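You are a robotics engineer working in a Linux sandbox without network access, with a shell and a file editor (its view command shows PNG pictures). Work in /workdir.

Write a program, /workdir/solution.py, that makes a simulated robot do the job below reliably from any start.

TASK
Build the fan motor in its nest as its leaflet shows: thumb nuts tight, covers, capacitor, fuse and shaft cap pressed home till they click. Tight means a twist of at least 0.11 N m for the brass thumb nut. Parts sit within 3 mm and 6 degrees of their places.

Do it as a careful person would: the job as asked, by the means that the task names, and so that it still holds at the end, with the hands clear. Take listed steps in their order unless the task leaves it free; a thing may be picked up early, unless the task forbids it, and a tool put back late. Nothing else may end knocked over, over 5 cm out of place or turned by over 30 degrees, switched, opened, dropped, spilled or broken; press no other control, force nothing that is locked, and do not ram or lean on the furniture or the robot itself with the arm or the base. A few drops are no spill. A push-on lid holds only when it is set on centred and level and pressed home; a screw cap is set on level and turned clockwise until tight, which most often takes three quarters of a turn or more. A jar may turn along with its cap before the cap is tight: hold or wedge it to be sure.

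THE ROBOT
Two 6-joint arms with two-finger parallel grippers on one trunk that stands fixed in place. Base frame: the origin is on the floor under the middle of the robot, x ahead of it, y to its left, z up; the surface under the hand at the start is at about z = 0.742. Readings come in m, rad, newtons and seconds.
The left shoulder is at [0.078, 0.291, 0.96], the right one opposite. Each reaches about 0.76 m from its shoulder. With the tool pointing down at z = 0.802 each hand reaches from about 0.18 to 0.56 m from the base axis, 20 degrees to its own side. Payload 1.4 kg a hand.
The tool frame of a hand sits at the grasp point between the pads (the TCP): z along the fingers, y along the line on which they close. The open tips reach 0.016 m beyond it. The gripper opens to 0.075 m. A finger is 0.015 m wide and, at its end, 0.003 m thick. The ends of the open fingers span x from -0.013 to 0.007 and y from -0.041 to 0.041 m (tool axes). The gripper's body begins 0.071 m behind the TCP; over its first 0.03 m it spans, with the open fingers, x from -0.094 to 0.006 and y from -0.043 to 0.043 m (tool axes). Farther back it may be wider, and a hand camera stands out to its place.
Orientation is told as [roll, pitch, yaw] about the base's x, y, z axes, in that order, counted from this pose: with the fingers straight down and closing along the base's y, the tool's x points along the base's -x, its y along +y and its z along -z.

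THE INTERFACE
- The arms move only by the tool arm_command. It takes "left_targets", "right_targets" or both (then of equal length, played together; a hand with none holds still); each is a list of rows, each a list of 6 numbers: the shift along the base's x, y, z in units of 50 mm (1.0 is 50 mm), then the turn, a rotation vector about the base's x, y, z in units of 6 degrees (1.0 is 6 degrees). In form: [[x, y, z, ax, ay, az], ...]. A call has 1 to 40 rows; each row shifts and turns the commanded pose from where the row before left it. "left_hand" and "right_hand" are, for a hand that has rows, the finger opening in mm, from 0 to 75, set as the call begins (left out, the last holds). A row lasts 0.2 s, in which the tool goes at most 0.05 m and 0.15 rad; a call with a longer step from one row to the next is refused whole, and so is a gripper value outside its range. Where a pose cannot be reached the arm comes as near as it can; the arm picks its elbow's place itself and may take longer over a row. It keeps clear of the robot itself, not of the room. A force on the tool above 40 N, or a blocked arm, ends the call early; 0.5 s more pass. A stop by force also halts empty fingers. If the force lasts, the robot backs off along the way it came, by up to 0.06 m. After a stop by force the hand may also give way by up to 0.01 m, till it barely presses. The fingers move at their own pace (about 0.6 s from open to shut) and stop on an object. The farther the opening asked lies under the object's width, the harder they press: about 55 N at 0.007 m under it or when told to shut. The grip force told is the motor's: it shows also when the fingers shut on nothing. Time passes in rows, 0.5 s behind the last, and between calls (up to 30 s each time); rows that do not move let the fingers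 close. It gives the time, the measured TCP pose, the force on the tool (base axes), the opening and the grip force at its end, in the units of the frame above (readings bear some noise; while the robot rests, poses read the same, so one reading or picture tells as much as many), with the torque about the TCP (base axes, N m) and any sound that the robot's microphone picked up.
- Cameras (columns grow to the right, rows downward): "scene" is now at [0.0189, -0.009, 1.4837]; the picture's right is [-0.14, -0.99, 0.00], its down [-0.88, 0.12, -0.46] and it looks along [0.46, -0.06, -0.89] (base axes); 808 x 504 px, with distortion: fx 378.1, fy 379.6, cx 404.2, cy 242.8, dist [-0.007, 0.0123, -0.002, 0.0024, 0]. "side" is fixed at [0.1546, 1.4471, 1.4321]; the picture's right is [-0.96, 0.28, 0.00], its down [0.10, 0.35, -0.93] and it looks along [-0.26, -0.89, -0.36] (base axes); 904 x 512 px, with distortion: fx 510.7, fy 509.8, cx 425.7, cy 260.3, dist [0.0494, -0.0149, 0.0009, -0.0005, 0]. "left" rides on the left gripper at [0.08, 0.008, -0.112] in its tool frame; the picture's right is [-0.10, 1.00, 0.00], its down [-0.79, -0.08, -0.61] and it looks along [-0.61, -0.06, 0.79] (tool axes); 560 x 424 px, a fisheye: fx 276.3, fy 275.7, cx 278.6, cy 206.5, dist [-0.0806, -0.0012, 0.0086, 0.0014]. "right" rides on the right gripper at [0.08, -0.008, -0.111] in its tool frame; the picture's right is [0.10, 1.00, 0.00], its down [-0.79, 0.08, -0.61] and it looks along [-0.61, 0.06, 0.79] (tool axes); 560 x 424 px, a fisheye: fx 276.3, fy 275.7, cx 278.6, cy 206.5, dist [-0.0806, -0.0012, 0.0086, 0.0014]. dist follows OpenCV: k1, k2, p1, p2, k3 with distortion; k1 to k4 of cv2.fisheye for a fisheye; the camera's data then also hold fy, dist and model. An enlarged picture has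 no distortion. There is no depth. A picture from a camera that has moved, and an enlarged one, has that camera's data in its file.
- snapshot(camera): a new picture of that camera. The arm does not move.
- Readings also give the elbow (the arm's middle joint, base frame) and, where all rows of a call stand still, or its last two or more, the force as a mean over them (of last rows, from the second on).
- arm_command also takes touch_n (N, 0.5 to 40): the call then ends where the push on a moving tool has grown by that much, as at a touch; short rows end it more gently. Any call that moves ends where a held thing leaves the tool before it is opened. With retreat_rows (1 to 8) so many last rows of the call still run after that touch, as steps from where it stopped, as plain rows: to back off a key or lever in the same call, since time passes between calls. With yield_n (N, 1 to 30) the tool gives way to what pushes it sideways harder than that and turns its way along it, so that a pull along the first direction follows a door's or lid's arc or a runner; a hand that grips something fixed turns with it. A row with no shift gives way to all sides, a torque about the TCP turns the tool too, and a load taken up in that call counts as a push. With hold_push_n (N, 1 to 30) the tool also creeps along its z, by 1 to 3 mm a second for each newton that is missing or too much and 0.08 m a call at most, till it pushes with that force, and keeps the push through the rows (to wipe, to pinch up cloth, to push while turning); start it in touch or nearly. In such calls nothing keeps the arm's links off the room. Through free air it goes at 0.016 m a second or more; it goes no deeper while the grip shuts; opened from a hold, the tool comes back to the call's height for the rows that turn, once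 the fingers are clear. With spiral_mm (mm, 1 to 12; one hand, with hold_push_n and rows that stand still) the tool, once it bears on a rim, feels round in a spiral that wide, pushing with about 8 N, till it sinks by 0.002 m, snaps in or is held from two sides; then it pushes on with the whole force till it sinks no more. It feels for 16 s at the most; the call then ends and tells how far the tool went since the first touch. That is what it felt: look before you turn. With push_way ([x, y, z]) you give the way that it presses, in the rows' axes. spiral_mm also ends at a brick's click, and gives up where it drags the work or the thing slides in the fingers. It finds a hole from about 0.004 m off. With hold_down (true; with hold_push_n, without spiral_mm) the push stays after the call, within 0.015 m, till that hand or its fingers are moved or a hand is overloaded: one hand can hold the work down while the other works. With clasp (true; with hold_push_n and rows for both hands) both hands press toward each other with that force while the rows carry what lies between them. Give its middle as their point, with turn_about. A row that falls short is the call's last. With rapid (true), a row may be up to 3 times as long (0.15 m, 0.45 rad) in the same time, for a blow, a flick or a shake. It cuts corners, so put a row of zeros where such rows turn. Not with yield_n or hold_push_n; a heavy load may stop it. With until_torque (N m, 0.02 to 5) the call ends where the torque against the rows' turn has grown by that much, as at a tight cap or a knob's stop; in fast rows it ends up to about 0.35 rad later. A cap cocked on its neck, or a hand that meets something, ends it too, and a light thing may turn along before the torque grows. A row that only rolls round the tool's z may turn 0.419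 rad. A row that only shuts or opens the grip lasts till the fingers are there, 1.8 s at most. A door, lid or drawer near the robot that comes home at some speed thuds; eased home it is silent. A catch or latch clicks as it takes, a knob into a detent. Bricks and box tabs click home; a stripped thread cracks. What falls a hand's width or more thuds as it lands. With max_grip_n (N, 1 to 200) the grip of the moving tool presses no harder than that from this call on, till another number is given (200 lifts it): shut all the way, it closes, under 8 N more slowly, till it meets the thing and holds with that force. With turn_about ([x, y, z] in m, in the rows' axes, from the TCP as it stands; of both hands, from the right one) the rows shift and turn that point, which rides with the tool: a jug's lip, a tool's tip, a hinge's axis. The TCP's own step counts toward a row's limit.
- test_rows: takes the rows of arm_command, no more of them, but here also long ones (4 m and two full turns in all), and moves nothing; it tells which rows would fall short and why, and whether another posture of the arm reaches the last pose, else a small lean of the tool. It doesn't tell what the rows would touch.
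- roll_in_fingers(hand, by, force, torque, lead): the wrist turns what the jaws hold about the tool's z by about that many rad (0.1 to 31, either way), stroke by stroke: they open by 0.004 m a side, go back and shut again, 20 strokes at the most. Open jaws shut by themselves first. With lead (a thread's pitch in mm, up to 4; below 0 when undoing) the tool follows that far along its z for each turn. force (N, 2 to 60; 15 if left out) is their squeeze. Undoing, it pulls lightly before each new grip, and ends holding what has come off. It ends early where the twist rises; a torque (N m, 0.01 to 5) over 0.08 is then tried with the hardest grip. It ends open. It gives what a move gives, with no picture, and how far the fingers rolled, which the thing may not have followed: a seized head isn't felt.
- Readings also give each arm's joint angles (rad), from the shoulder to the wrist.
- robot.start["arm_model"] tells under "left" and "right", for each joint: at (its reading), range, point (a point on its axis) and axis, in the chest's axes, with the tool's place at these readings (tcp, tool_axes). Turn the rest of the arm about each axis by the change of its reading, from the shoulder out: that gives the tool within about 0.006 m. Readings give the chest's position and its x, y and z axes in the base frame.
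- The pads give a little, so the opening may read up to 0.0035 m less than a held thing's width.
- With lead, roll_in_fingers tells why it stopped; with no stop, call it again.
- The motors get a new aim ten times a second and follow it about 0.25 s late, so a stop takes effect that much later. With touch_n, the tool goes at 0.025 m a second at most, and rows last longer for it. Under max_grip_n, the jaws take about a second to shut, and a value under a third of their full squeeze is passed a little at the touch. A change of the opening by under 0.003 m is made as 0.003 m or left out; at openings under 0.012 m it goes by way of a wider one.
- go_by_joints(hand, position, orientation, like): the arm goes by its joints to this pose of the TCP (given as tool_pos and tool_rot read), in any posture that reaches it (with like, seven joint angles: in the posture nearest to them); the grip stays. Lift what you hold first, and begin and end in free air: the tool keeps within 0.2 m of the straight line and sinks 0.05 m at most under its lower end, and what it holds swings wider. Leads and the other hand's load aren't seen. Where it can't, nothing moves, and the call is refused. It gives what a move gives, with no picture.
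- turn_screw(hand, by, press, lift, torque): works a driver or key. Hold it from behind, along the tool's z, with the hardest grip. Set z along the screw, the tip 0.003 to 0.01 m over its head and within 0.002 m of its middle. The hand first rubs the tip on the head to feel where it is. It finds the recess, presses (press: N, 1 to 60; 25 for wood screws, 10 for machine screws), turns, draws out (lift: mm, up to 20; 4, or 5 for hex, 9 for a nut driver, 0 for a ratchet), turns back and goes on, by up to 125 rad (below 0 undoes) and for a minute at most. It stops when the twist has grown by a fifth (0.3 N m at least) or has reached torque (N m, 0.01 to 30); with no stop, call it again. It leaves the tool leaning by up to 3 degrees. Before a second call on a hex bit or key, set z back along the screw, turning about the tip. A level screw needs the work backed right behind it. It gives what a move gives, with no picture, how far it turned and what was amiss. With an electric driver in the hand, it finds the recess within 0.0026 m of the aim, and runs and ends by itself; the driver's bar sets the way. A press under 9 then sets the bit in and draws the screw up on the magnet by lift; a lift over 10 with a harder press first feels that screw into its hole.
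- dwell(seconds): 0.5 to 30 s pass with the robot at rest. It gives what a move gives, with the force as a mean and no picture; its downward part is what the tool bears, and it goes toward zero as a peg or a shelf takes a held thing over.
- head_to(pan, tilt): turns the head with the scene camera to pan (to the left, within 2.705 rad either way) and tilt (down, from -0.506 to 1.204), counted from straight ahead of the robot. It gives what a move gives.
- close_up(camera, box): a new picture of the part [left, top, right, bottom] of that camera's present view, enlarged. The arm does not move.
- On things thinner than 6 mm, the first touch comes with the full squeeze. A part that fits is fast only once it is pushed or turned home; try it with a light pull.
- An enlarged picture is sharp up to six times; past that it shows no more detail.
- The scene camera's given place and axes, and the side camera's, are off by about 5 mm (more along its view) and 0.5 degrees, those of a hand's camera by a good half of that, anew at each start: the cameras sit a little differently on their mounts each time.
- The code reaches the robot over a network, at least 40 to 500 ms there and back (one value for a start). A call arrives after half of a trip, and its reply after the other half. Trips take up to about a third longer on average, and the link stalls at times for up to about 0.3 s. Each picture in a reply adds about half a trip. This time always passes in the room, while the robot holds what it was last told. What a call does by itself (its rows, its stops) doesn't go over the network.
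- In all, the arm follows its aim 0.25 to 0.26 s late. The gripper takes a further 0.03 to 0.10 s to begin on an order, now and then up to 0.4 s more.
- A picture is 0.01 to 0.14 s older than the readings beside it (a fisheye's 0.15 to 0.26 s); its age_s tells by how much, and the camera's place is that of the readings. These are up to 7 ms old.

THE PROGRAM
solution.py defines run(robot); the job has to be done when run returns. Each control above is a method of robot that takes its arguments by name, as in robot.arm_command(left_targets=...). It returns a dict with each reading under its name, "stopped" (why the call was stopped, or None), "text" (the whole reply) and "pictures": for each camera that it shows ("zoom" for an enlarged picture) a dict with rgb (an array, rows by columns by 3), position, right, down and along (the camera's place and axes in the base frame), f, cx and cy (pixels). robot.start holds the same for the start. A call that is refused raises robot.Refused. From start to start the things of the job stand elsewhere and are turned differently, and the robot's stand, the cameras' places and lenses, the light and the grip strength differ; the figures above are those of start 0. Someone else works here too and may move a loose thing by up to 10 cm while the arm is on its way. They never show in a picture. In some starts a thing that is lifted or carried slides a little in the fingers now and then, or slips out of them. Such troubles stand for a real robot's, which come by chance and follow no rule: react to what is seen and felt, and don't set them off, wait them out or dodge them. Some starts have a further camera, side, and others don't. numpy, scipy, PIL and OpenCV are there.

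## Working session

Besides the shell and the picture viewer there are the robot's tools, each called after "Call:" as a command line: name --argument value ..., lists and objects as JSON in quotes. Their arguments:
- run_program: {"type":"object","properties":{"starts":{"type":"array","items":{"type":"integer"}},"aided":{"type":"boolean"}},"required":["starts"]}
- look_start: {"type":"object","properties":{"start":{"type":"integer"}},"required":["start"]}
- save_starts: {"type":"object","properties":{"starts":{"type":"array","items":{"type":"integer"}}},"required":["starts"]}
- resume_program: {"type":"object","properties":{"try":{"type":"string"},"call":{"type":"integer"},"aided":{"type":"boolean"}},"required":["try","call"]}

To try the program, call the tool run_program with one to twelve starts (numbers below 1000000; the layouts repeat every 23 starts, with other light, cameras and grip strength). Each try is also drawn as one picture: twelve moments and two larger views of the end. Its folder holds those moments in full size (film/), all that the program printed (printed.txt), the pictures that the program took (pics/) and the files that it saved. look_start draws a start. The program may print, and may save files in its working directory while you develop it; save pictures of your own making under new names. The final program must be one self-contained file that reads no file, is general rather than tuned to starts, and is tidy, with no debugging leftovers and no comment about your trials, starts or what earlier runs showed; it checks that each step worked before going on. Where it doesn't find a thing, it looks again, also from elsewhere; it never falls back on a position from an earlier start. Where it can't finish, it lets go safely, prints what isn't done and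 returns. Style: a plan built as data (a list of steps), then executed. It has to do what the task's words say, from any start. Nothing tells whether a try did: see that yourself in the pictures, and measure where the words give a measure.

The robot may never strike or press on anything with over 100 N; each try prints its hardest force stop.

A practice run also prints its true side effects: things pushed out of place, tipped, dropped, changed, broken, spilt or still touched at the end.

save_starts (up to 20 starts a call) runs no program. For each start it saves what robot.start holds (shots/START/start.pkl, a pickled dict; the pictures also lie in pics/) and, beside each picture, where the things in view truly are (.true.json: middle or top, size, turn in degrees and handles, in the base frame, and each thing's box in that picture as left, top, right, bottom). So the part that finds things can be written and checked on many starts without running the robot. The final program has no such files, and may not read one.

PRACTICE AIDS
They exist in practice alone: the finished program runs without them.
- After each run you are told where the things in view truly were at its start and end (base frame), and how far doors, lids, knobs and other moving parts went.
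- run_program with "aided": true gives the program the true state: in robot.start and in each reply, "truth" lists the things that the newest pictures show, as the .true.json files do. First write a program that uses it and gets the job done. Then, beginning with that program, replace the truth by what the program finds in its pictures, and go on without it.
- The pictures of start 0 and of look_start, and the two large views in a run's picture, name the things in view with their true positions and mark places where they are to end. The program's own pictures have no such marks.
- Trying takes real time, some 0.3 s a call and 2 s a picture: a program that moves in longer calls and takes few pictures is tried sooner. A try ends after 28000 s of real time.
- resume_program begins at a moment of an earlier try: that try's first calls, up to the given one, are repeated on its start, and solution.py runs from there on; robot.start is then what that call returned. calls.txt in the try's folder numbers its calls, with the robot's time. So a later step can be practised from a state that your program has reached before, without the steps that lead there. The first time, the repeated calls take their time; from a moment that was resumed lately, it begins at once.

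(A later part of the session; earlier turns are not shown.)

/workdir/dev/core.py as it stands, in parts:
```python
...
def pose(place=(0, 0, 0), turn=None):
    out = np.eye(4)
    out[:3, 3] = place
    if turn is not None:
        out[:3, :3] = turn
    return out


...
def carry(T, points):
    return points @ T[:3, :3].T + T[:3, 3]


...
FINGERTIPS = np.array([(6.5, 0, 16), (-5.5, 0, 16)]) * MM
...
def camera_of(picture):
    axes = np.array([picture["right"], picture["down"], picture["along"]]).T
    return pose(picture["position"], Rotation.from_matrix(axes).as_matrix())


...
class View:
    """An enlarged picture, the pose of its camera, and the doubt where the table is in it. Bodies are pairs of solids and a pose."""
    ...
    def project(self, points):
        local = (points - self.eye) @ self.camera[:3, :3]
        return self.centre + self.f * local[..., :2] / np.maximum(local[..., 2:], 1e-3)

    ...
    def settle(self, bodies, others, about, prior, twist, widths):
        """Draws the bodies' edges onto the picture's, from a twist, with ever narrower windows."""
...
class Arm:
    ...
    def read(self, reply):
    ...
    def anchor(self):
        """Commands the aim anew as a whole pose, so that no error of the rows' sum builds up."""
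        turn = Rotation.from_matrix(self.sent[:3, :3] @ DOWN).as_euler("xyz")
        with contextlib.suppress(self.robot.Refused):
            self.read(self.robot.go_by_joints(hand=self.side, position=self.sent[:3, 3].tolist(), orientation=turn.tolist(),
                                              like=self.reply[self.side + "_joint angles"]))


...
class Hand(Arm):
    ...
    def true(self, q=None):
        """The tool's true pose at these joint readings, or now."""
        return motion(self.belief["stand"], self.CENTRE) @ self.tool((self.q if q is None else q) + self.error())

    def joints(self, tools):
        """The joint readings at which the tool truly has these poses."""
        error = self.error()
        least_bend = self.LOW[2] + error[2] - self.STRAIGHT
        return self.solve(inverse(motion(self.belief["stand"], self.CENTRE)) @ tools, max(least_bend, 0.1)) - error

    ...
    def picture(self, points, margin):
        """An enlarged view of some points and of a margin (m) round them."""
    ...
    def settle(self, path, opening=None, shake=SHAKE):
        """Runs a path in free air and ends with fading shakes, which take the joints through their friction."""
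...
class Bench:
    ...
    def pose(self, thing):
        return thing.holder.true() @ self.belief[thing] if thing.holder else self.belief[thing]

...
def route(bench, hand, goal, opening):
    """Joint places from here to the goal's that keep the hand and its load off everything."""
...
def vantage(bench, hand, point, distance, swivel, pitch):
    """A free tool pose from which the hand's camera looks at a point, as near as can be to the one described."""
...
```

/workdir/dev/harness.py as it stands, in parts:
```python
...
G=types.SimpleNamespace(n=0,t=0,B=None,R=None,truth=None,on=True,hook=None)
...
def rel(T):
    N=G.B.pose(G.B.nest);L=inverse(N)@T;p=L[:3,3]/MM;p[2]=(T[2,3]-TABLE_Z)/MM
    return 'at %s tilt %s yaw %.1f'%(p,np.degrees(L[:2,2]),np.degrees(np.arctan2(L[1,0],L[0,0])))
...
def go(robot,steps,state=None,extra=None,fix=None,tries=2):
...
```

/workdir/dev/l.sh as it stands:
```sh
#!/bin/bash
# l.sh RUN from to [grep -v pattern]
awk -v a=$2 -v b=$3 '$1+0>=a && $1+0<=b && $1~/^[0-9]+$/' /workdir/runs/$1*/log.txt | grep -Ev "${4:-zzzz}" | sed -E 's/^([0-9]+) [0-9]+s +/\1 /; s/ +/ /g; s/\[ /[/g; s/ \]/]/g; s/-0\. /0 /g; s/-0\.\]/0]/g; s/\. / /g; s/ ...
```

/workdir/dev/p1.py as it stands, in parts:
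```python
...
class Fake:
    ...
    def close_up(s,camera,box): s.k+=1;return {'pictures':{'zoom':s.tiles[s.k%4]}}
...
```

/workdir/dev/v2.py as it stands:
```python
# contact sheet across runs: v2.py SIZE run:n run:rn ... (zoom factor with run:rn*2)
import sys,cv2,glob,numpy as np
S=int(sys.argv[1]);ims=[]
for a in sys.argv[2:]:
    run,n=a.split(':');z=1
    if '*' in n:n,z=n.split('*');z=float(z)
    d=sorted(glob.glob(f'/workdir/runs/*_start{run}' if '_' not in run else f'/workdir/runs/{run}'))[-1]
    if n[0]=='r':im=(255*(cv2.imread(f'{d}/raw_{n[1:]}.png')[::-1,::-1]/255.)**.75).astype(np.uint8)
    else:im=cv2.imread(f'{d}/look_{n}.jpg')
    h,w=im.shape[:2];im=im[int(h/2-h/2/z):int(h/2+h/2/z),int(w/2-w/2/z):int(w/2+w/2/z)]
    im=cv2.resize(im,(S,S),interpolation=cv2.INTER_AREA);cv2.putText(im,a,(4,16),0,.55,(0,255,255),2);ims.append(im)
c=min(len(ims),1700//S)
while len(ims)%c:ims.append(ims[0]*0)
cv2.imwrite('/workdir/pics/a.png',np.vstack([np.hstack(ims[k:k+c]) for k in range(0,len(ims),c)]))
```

View /workdir/pics/a.png

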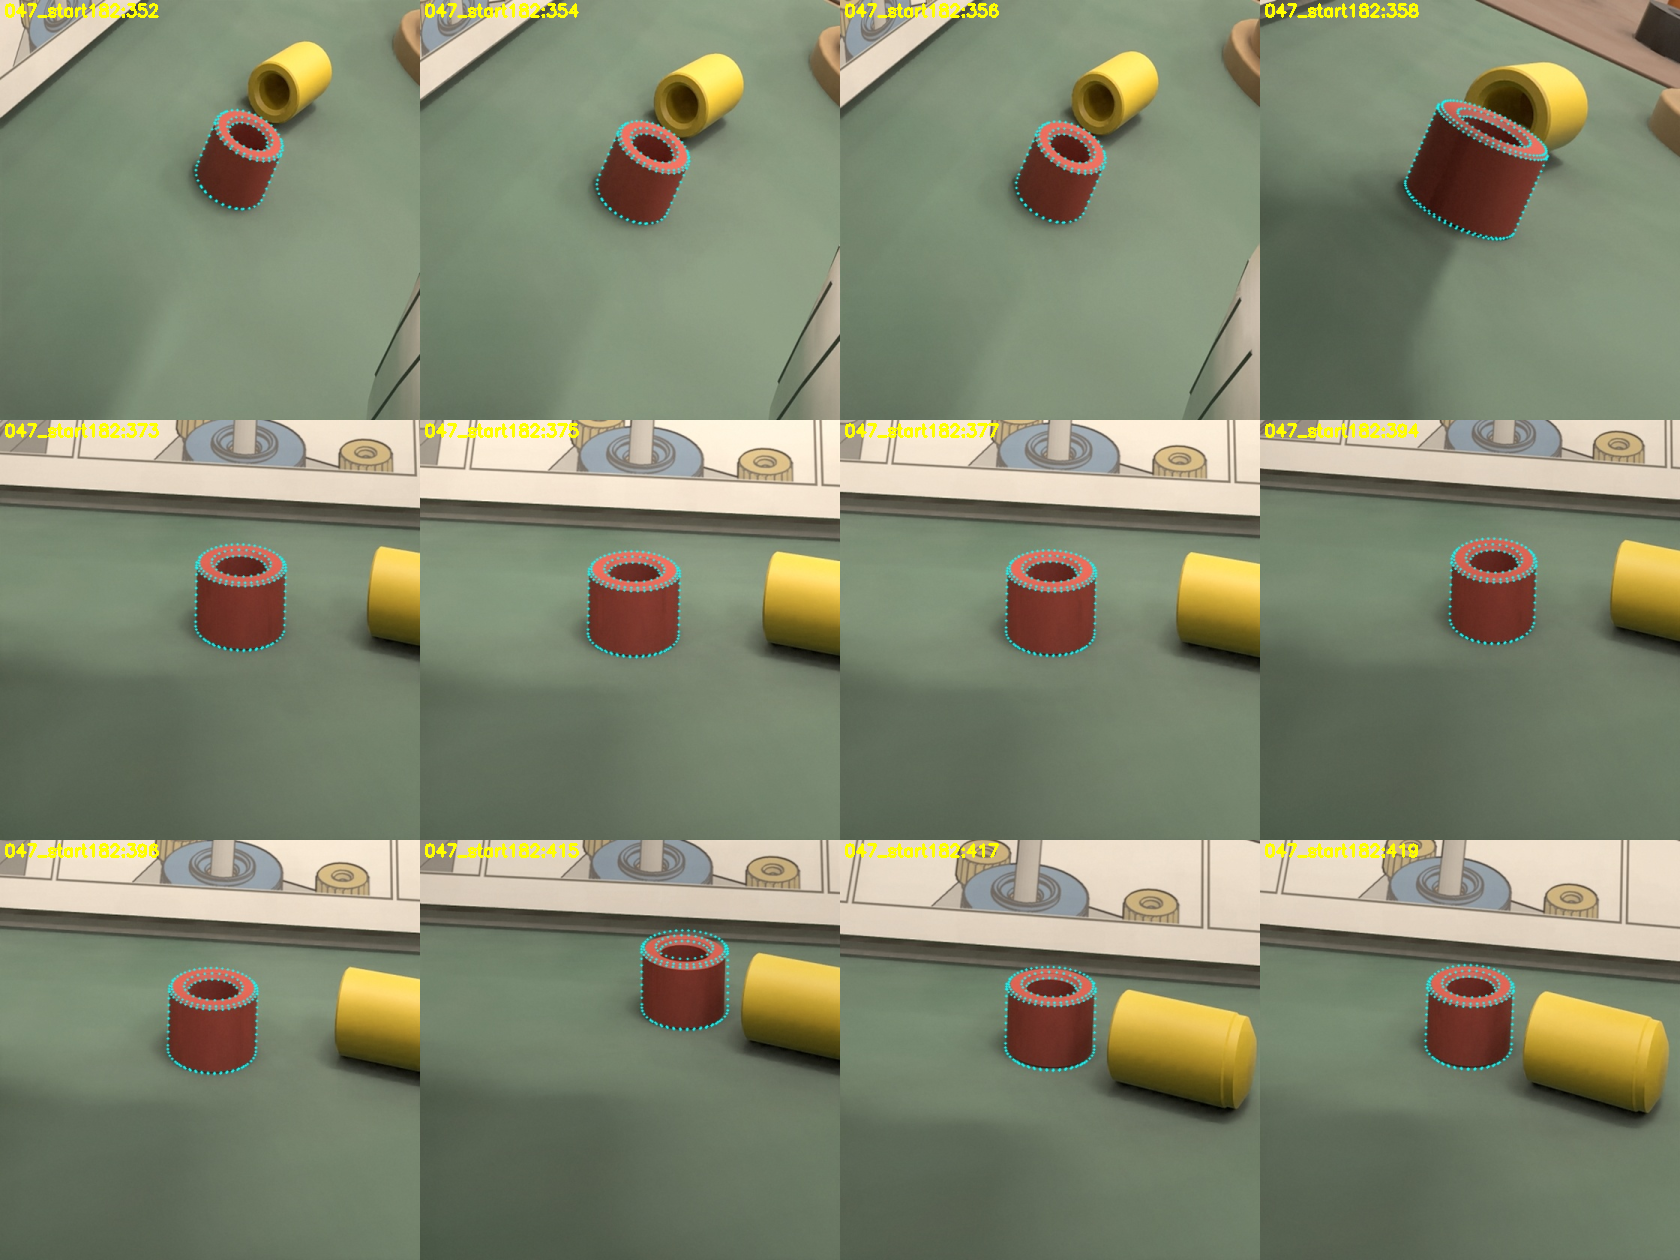

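```bash
cd /workdir
bash dev/l.sh 047_start180 186 256 'NONE|None|marks' | cut -c1-200; python dev/v2.py 420 $(ls runs/047_start180/look_*.jpg | sed 's/.*look_//;s/.jpg//' | sort -n | awk '$1>196 && $1<263' | sed 's/^/047_start180:/' | head -16)
```

```text
186 r home_in.nudge 2 tcp [377.6 81.5 768.8] F [-0.7 0.2 0.8] w32.0 g0 
187 r take.grip 2 tcp [377.5 81.3 768.5] F [-1.4 0.4 0.7] w17.0 g54 
188 r take.settle 20 at [-73.5 -161.9 35.5] tilt [-0.2 0.1] yaw 44.2 F [0.3 0.1 0.2] w17.0 g55 
189 see capacitor ok sup 0.59 n245 d [0.4 0.5 -0.5] [0.5 -0.7 -0.2] at [-73.5 -161.1 35] tilt [-0.4 -0.7] yaw 44.0
189 see capacitor ok sup 0.76 n232 d [0 0 0] [0 0.1 0.1] at [-73.8 -160.9 32.2] tilt [-5.3 4.9] yaw 43.7
189 PLAN capacitor right pitch 47>55 final True cost 5.5 open 24 goal at [66 0 14.3] tilt [8 0] yaw 0.0
191 r travel.settle 36 at [64 -2.5 23.9] tilt [8.3 0.6] yaw 0.2 F [0.4 0 -0.9] w17.0 g55 
192 see nest ok sup 0.76 n373 d [0.2 -1.3 -1.2] [-0.1 -0.4 -0.2] 
193 see capacitor ok sup 0.73 n122 d [-0.2 -0.2 0.1] [0.2 0 0.3] at [62.8 -1.8 24.9] tilt [8.7 0.7] yaw 0.7
193 see nest ok sup 0.67 n604 d [-0.2 -0.1 0.3] [-0.4 -0.1 -0.4] 
194 r line_up.settle 16 at [66.5 -0.6 23.6] tilt [8 0.2] yaw -0.0 F [-0.5 -0.6 -0.5] w17.0 g55 
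195 see nest ok sup 0.76 n375 d [-0.5 0.4 -0.7] [0 0 0] 
196 see capacitor ok sup 0.67 n187 d [0.1 0.4 0.1] [-0.5 -0.6 0.2] at [67.2 -0.4 24.3] tilt [7.3 0.1] yaw 0.1
196 see nest ok sup 0.68 n567 d [-0.1 0.1 0.4] [-0.2 0 -0.1] 
197 r home_in.nudge 2 at [66.1 1.4 25.6] tilt [7.4 -0.4] yaw 0.4 F [0.4 -0.5 0] w17.0 g55 
198 r home_in.nudge 2 at [68.2 0.3 24.7] tilt [7.3 -0.1] yaw 0.1 F [1.2 0.3 0] w17.0 g55 
199 r home_in.nudge 2 at [64.7 -1.5 22.5] tilt [7.7 0.3] yaw 0.6 F [-1.3 -1.7 -0.1] w17.0 g55 
200 r enter.glide 4 at [68.1 2.5 20] tilt [7.7 -0.7] yaw 0.1 F [-0.2 -0.4 1.5] w17.0 g55 
201 r enter.rub 15 at [65.4 -2.2 13.4] tilt [8 0.5] yaw -0.2 F [0.7 -0.1 1.8] w17.0 g55 
202 see nest ok sup 0.79 n324 d [-0.6 0.4 -1.1] [0 0 0] 
203 see capacitor ok sup 0.66 n94 d [1.1 1.1 -0.1] [-0.2 0.3 0] at [66.1 -1.2 14.4] tilt [8.1 0.7] yaw -0.2
203 see nest ok sup 0.61 n498 d [-0.1 -0.3 0.6] [-0.2 0 -0.3] 
204 r release.let_go 2 tcp [583.3 94.1 785] F [1.8 2 -0.6] w17.0 g55 
205 r let_go.grip 2 tcp [582.6 95 784.6] F [1.6 0.2 -0.6] w31.0 g0 
206 r withdraw.glide 4 tcp [581.8 94.5 791.1] F [0.6 0.2 -0.6] w31.0 g0 
207 r withdraw.glide 4 tcp [584.1 94.2 800.9] F [0.6 0.3 -0.9] w31.0 g0 
208 r withdraw.glide 4 tcp [581.6 95.5 807.5] F [1.5 1.5 -0.7] w31.0 g0 
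209 r inspect.settle 16 tcp [583.3 96.6 809.1] F [-0.5 0 -0.7] w31.0 g0 
210 see nest ok sup 0.75 n386 d [1 -0.3 0] [0.1 -0.1 -0.1] 
211 see capacitor ok sup 0.68 n286 d [-0.1 -0.3 1.8] [0.5 0.2 -0.9] at [66 -0.1 14.8] tilt [0.5 -0.2] yaw -0.9
211 ==== STEP 6 press the capacitor home
212 r thumb.settle 16 tcp [583.5 98.5 807.4] F [-0.5 -1 -0.2] w31.0 g0 
213 r thumb.grip 2 tcp [583.6 98.4 807.4] F [1.1 -0.1 -0.2] w0.0 g42 
214 see nest ok sup 0.75 n446 d [-0.3 0.5 -0.1] [0.1 0 0] 
215 r thumb.rub 18 tcp [583.7 99.4 801.4] F [0.4 -0.3 0.8] w0.0 g42 
216 r press.push 3 tcp [582.8 99.9 800.2] F [0.2 0.8 3] w0.0 g42 
217 r press.push 3 tcp [582.2 99.1 797.4] F [1.1 1.4 7.7] w0.0 g42 
218 r press.push 3 tcp [580.4 97.9 793.8] F [2 1.3 11.4] w0.0 g42 
219 r press.push 3 tcp [579.4 96.6 791.5] F [-0.8 -1.1 15.2] w0.0 g42 
220 STOPPED stopped in row 3 (right hand): the force on the tool passed its limit at 78 N (the readings are from after the stop); the commanded pose i
221 r press.push 3 tcp [574.4 75.9 773.2] F [-0.2 -0.7 1.2] w0.3 g1 
222 r press.push 4 tcp [575.7 78.6 776.3] F [-3.5 -4.1 0.6] w0.0 g0 
223 r thumb.grip 2 tcp [579.7 91.3 785.3] F [-0.8 -1.3 0] w24.0 g0 
224 r thumb.glide 11 tcp [585.2 99.6 822.4] F [-0.3 -1.3 -0.3] w24.0 g0 
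225 r inspect.settle 16 tcp [585.7 98.8 822.6] F [-1 -0.5 -0.1] w24.0 g0 
226 see nest ok sup 0.69 n463 d [0.6 -0.7 -0.3] [0.1 -0.1 0.1] 
227 see capacitor NO sup 0.27 n169 d [1.9 -4.3 -3.2] [6.7 3.9 -1.4] at [66 0 13] tilt [0 0] yaw 0.0
227 see capacitor NO sup 0.32 n212 d [0.4 -7.9 -3.8] [5.1 -3.5 -2.3] at [66 0 13] tilt [0 0] yaw 0.0
228 r thumb.settle 17 tcp [593.3 100.5 812.5] F [1 0.2 -0.2] w24.0 g0 
229 r thumb.grip 2 tcp [593.6 100.1 812.4] F [1.9 0.4 -0.3] w0.0 g42 
230 see nest ok sup 0.70 n445 d [0.1 -0.4 0.3] [0 0 0.1] 
231 r thumb.rub 18 tcp [587.9 96.3 795.9] F [-1.1 -0.5 0] w0.0 g41 
232 r press.push 3 tcp [579.3 92.3 777.5] F [1.3 0.3 -0.2] w0.0 g42 
233 r press.push 3 tcp [575.4 89.3 768.4] F [1.7 0.4 4.6] w0.0 g42 
234 r press.push 3 tcp [574.2 88.4 766.1] F [1.1 1.6 8.4] w0.0 g42 
235 r press.push 3 tcp [572.2 88.6 763.3] F [0.2 -0.1 13.2] w0.0 g42 
236 r press.push 3 tcp [569.6 88.5 761.2] F [2.6 2.5 14.6] w0.0 g42 
237 r press.push 3 tcp [567 87.4 756.6] F [1.5 1.2 18.9] w0.0 g41 
238 STOPPED stopped in row 3 (right hand): the arm was blocked (hand on something outside); the commanded pose is now the measured one
239 r press.push 3 tcp [579.4 93.3 770.9] F [2 1.1 0.3] w0.0 g42 
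240 r press.push 4 tcp [590.3 97.8 788.2] F [-1.1 -0.5 -0.3] w0.0 g41 
241 r thumb.grip 2 tcp [590.4 98 788.4] F [-0.5 -0.3 -0.3] w24.0 g0 
242 r thumb.glide 11 tcp [594 101.8 827.8] F [1.3 1.7 -1] w24.0 g0 
243 r inspect.settle 16 tcp [594.2 102.4 830.1] F [0.7 0.6 0.1] w24.0 g0 
244 see nest ok sup 0.67 n475 d [0 -0.3 -0.2] [0 -0.1 -0.1] 
245 see capacitor NO sup 0.28 n152 d [2 -5.4 -2.9] [9.9 5.1 -1.2] at [66 0 13] tilt [0 0] yaw 0.0
245 see capacitor NO sup 0.30 n185 d [3.6 -5.5 2] [0.8 8.8 -0.3] at [66 0 13] tilt [0 0] yaw 0.0
247 r travel.settle 30 tcp [474.9 65.9 838.3] F [-0.2 -0.6 0.4] w24.0 g0 
248 see nest ok sup 0.75 n609 d [2.5 0.6 0.9] [0.3 -0.1 -0.1] 
249 see capacitor NO sup 0.27 n168 d [0.4 -0.2 -7.2] [-3 2.3 -1.8] at [66 0 13] tilt [0 0] yaw 0.0
249 see capacitor NO sup 0.36 n171 d [-0.7 -9.1 -3.3] [1.2 -4.9 4.4] at [66 0 13] tilt [0 0] yaw 0.0
251 r travel.settle 26 tcp [545.3 10.8 801.9] F [-0.5 -1.2 0] w24.0 g0 
252 see nest ok sup 0.70 n410 d [1.7 -1.8 1] [0.1 -0.1 0.1] 
253 see capacitor NO sup 0.13 n186 d [-2.4 0.3 -2.4] [2 0.7 -0.1] at [66 0 13] tilt [0 0] yaw 0.0
253 see capacitor NO sup 0.25 n232 d [5.6 -5.3 3.2] [9.4 -2.2 -3.5] at [66 0 13] tilt [0 0] yaw 0.0
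253 PRINT Trouble: the capacitor is not in its seat
254 r clear_hands.park 29 tcp [111.4 -500.1 1004.5] F [0.5 -0.5 0.6] w24.0 g0 
```

View /workdir/pics/a.png

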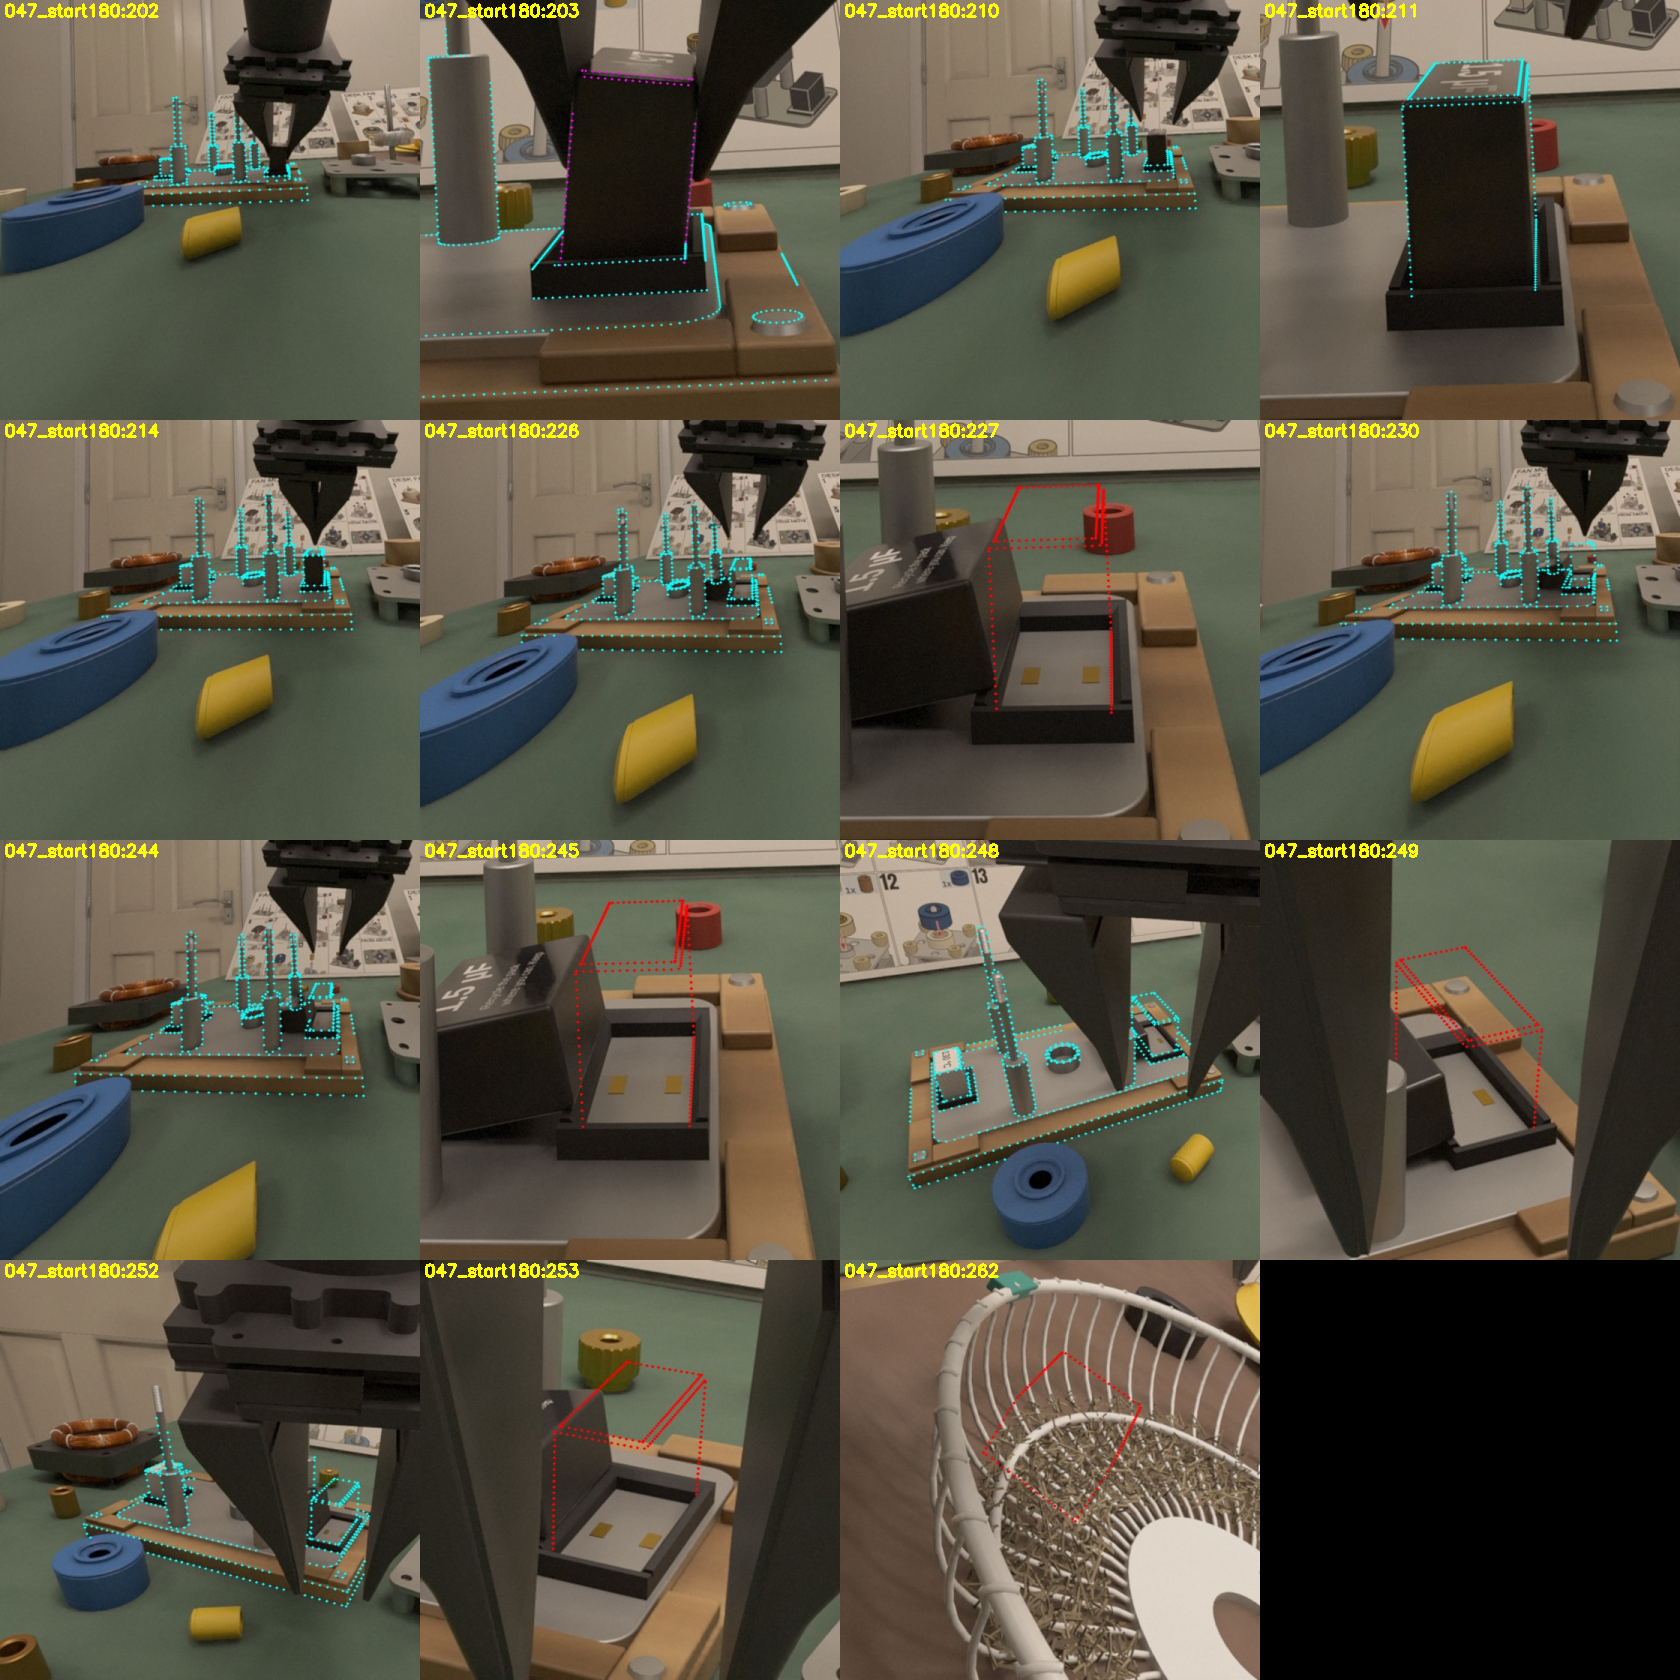

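```bash
cd /workdir
cat > solution.py <<'E'
import sys;sys.path.insert(0,'/workdir/dev')
from harness import *
def run(robot):
    def extra(B):
        for h in B.hands:
            h.robot=G.R;h.read(robot.start);h.aim,h.sent=h.q,h.reading
        L,R=B.hands
        sv=lambda n,p:cv2.imwrite(n+'.png',p['rgb'][...,::-1])
        tip=carry(R.true(),FINGERTIPS[0])
        V=R.picture(tip[None],0.035);cv2.imwrite('hand.png',V.rgb[::-1,::-1,::-1])
        print('tip',rel(pose(tip)),R.q.round(3).tolist())
        for k,(sw,pi) in enumerate(((-0.5,0.9),)):
            T=vantage(B,L,tip,0.3,sw,pi)
            L.anchor();L.settle(route(B,L,L.joints(T),0.075),0.075)
            V=L.picture(np.array([tip]),0.035);cv2.imwrite('tip0.png',V.rgb[::-1,::-1,::-1])
        p=robot.start['pictures'].get('scene') or G.R.snapshot(camera='scene')['pictures']['scene']
        u=View(p,camera_of(p)).project(tip)
        sv('side0',G.R.close_up(camera='scene',box=np.r_[u-35,u+35].tolist())['pictures']['zoom'])
    go(robot,[],('047_start180',211),extra)
E
grep -h "press.push" runs/04[07]_start*/log.txt | wc -l; grep -l "force on the tool" runs/04*_start*/log.txt
```

```text
1019
runs/040_start140/log.txt
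runs/047_start180/log.txt
```

Call:
resume_program --try "047_start180" --call 219

```text
start 180: the program ran to its end; ended at 500 s after 6 calls; force stops 0; side effects: mo base is still touched; picture: runs/048_start180/film.png
truly, at the start (base frame, m): stator middle [0.453, 0.304, 0.763], turned 54.0 degrees; rotor middle [0.778, 0.018, 0.809], turned 125.0 degrees; front motor shield middle [0.648, 0.024, 0.756], turned -55.0 degrees; bronze bush middle [0.431, 0.214, 0.752], turned -35.0 degrees; felt ring middle [0.281, 0.205, 0.75], turned 135.0 degrees; red spacer middle [0.682, 0.176, 0.748], turned -28.0 degrees; bronze bush middle [0.431, 0.047, 0.752], turned -85.0 degrees; felt ring middle [0.369, 0.245, 0.75], turned -98.0 degrees; red spacer middle [0.403, 0.003, 0.748], turned 124.0 degrees; brass thumb nut middle [0.638, 0.206, 0.749], turned -12.0 degrees; brass thumb nut middle [0.664, -0.142, 0.749], turned -113.0 degrees; brass thumb nut middle [0.612, -0.136, 0.749], turned 41.0 degrees; brass thumb nut middle [0.435, -0.018, 0.749], turned -52.0 degrees; black bearing cover middle [0.303, 0.134, 0.754], turned -169.0 degrees; blue bearing cover middle [0.459, 0.107, 0.754], turned -2.0 degrees; black capacitor middle [0.545, -0.008, 0.751], turned 151.0 degrees
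truly, at the end (base frame, m): stator middle [0.453, 0.304, 0.763], turned 54.0 degrees; rotor middle [0.778, 0.018, 0.809], turned 125.0 degrees; front motor shield middle [0.648, 0.024, 0.756], turned -55.0 degrees; bronze bush middle [0.431, 0.214, 0.752], turned -35.0 degrees; felt ring middle [0.281, 0.205, 0.75], turned 135.0 degrees; red spacer middle [0.682, 0.176, 0.748], turned -28.0 degrees; bronze bush middle [0.431, 0.047, 0.752], turned -85.0 degrees; felt ring middle [0.369, 0.245, 0.75], turned -98.0 degrees; red spacer middle [0.403, 0.003, 0.748], turned 124.0 degrees; brass thumb nut middle [0.638, 0.206, 0.749], turned -12.0 degrees; brass thumb nut middle [0.664, -0.142, 0.749], turned -113.0 degrees; brass thumb nut middle [0.612, -0.136, 0.749], turned 41.0 degrees; brass thumb nut middle [0.435, -0.018, 0.749], turned -52.0 degrees; black bearing cover middle [0.303, 0.134, 0.754], turned -169.0 degrees; blue bearing cover middle [0.459, 0.107, 0.754], turned -2.0 degrees; black capacitor middle [0.577, 0.112, 0.767], turned -45.0 degrees
tip at [63.8 -6.1 34.7] tilt [ 0. -0.] yaw 44.3 [0.597, 1.101, -0.441, -0.065, 0.224, 0.073]
done 217 calls
```

```bash
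cd /workdir/runs/048_start180; python -c "
import cv2,numpy as np
a=[cv2.resize(cv2.imread(f),(560,560)) for f in ('hand.png','side0.png','tip0.png')]
cv2.imwrite('/workdir/pics/a.png',(255*(np.hstack(a)/255.)**.55).astype(np.uint8))"
```

```text
(no output)
```

View /workdir/pics/a.png

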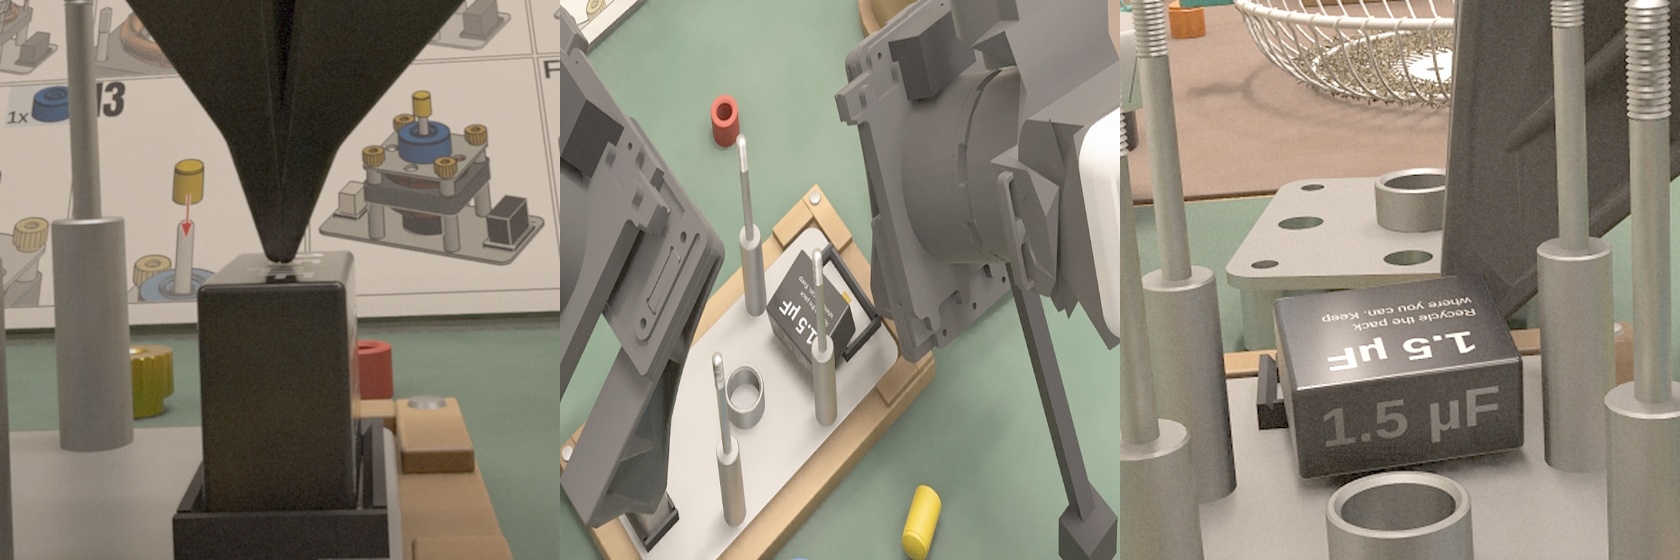

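```bash
cd /workdir; wc -l src/*.py
```

```text
   111 src/00_head.py
   154 src/10_solids.py
   175 src/20_models.py
   241 src/30_vision.py
   192 src/35_survey.py
    57 src/40_belief.py
   122 src/45_arm.py
   186 src/50_hand.py
   309 src/55_bench.py
   325 src/60_planner.py
    93 src/65_travel.py
   185 src/70_skills.py
   190 src/72_fitting.py
    95 src/75_screw.py
   194 src/90_plan.py
  2629 total
```

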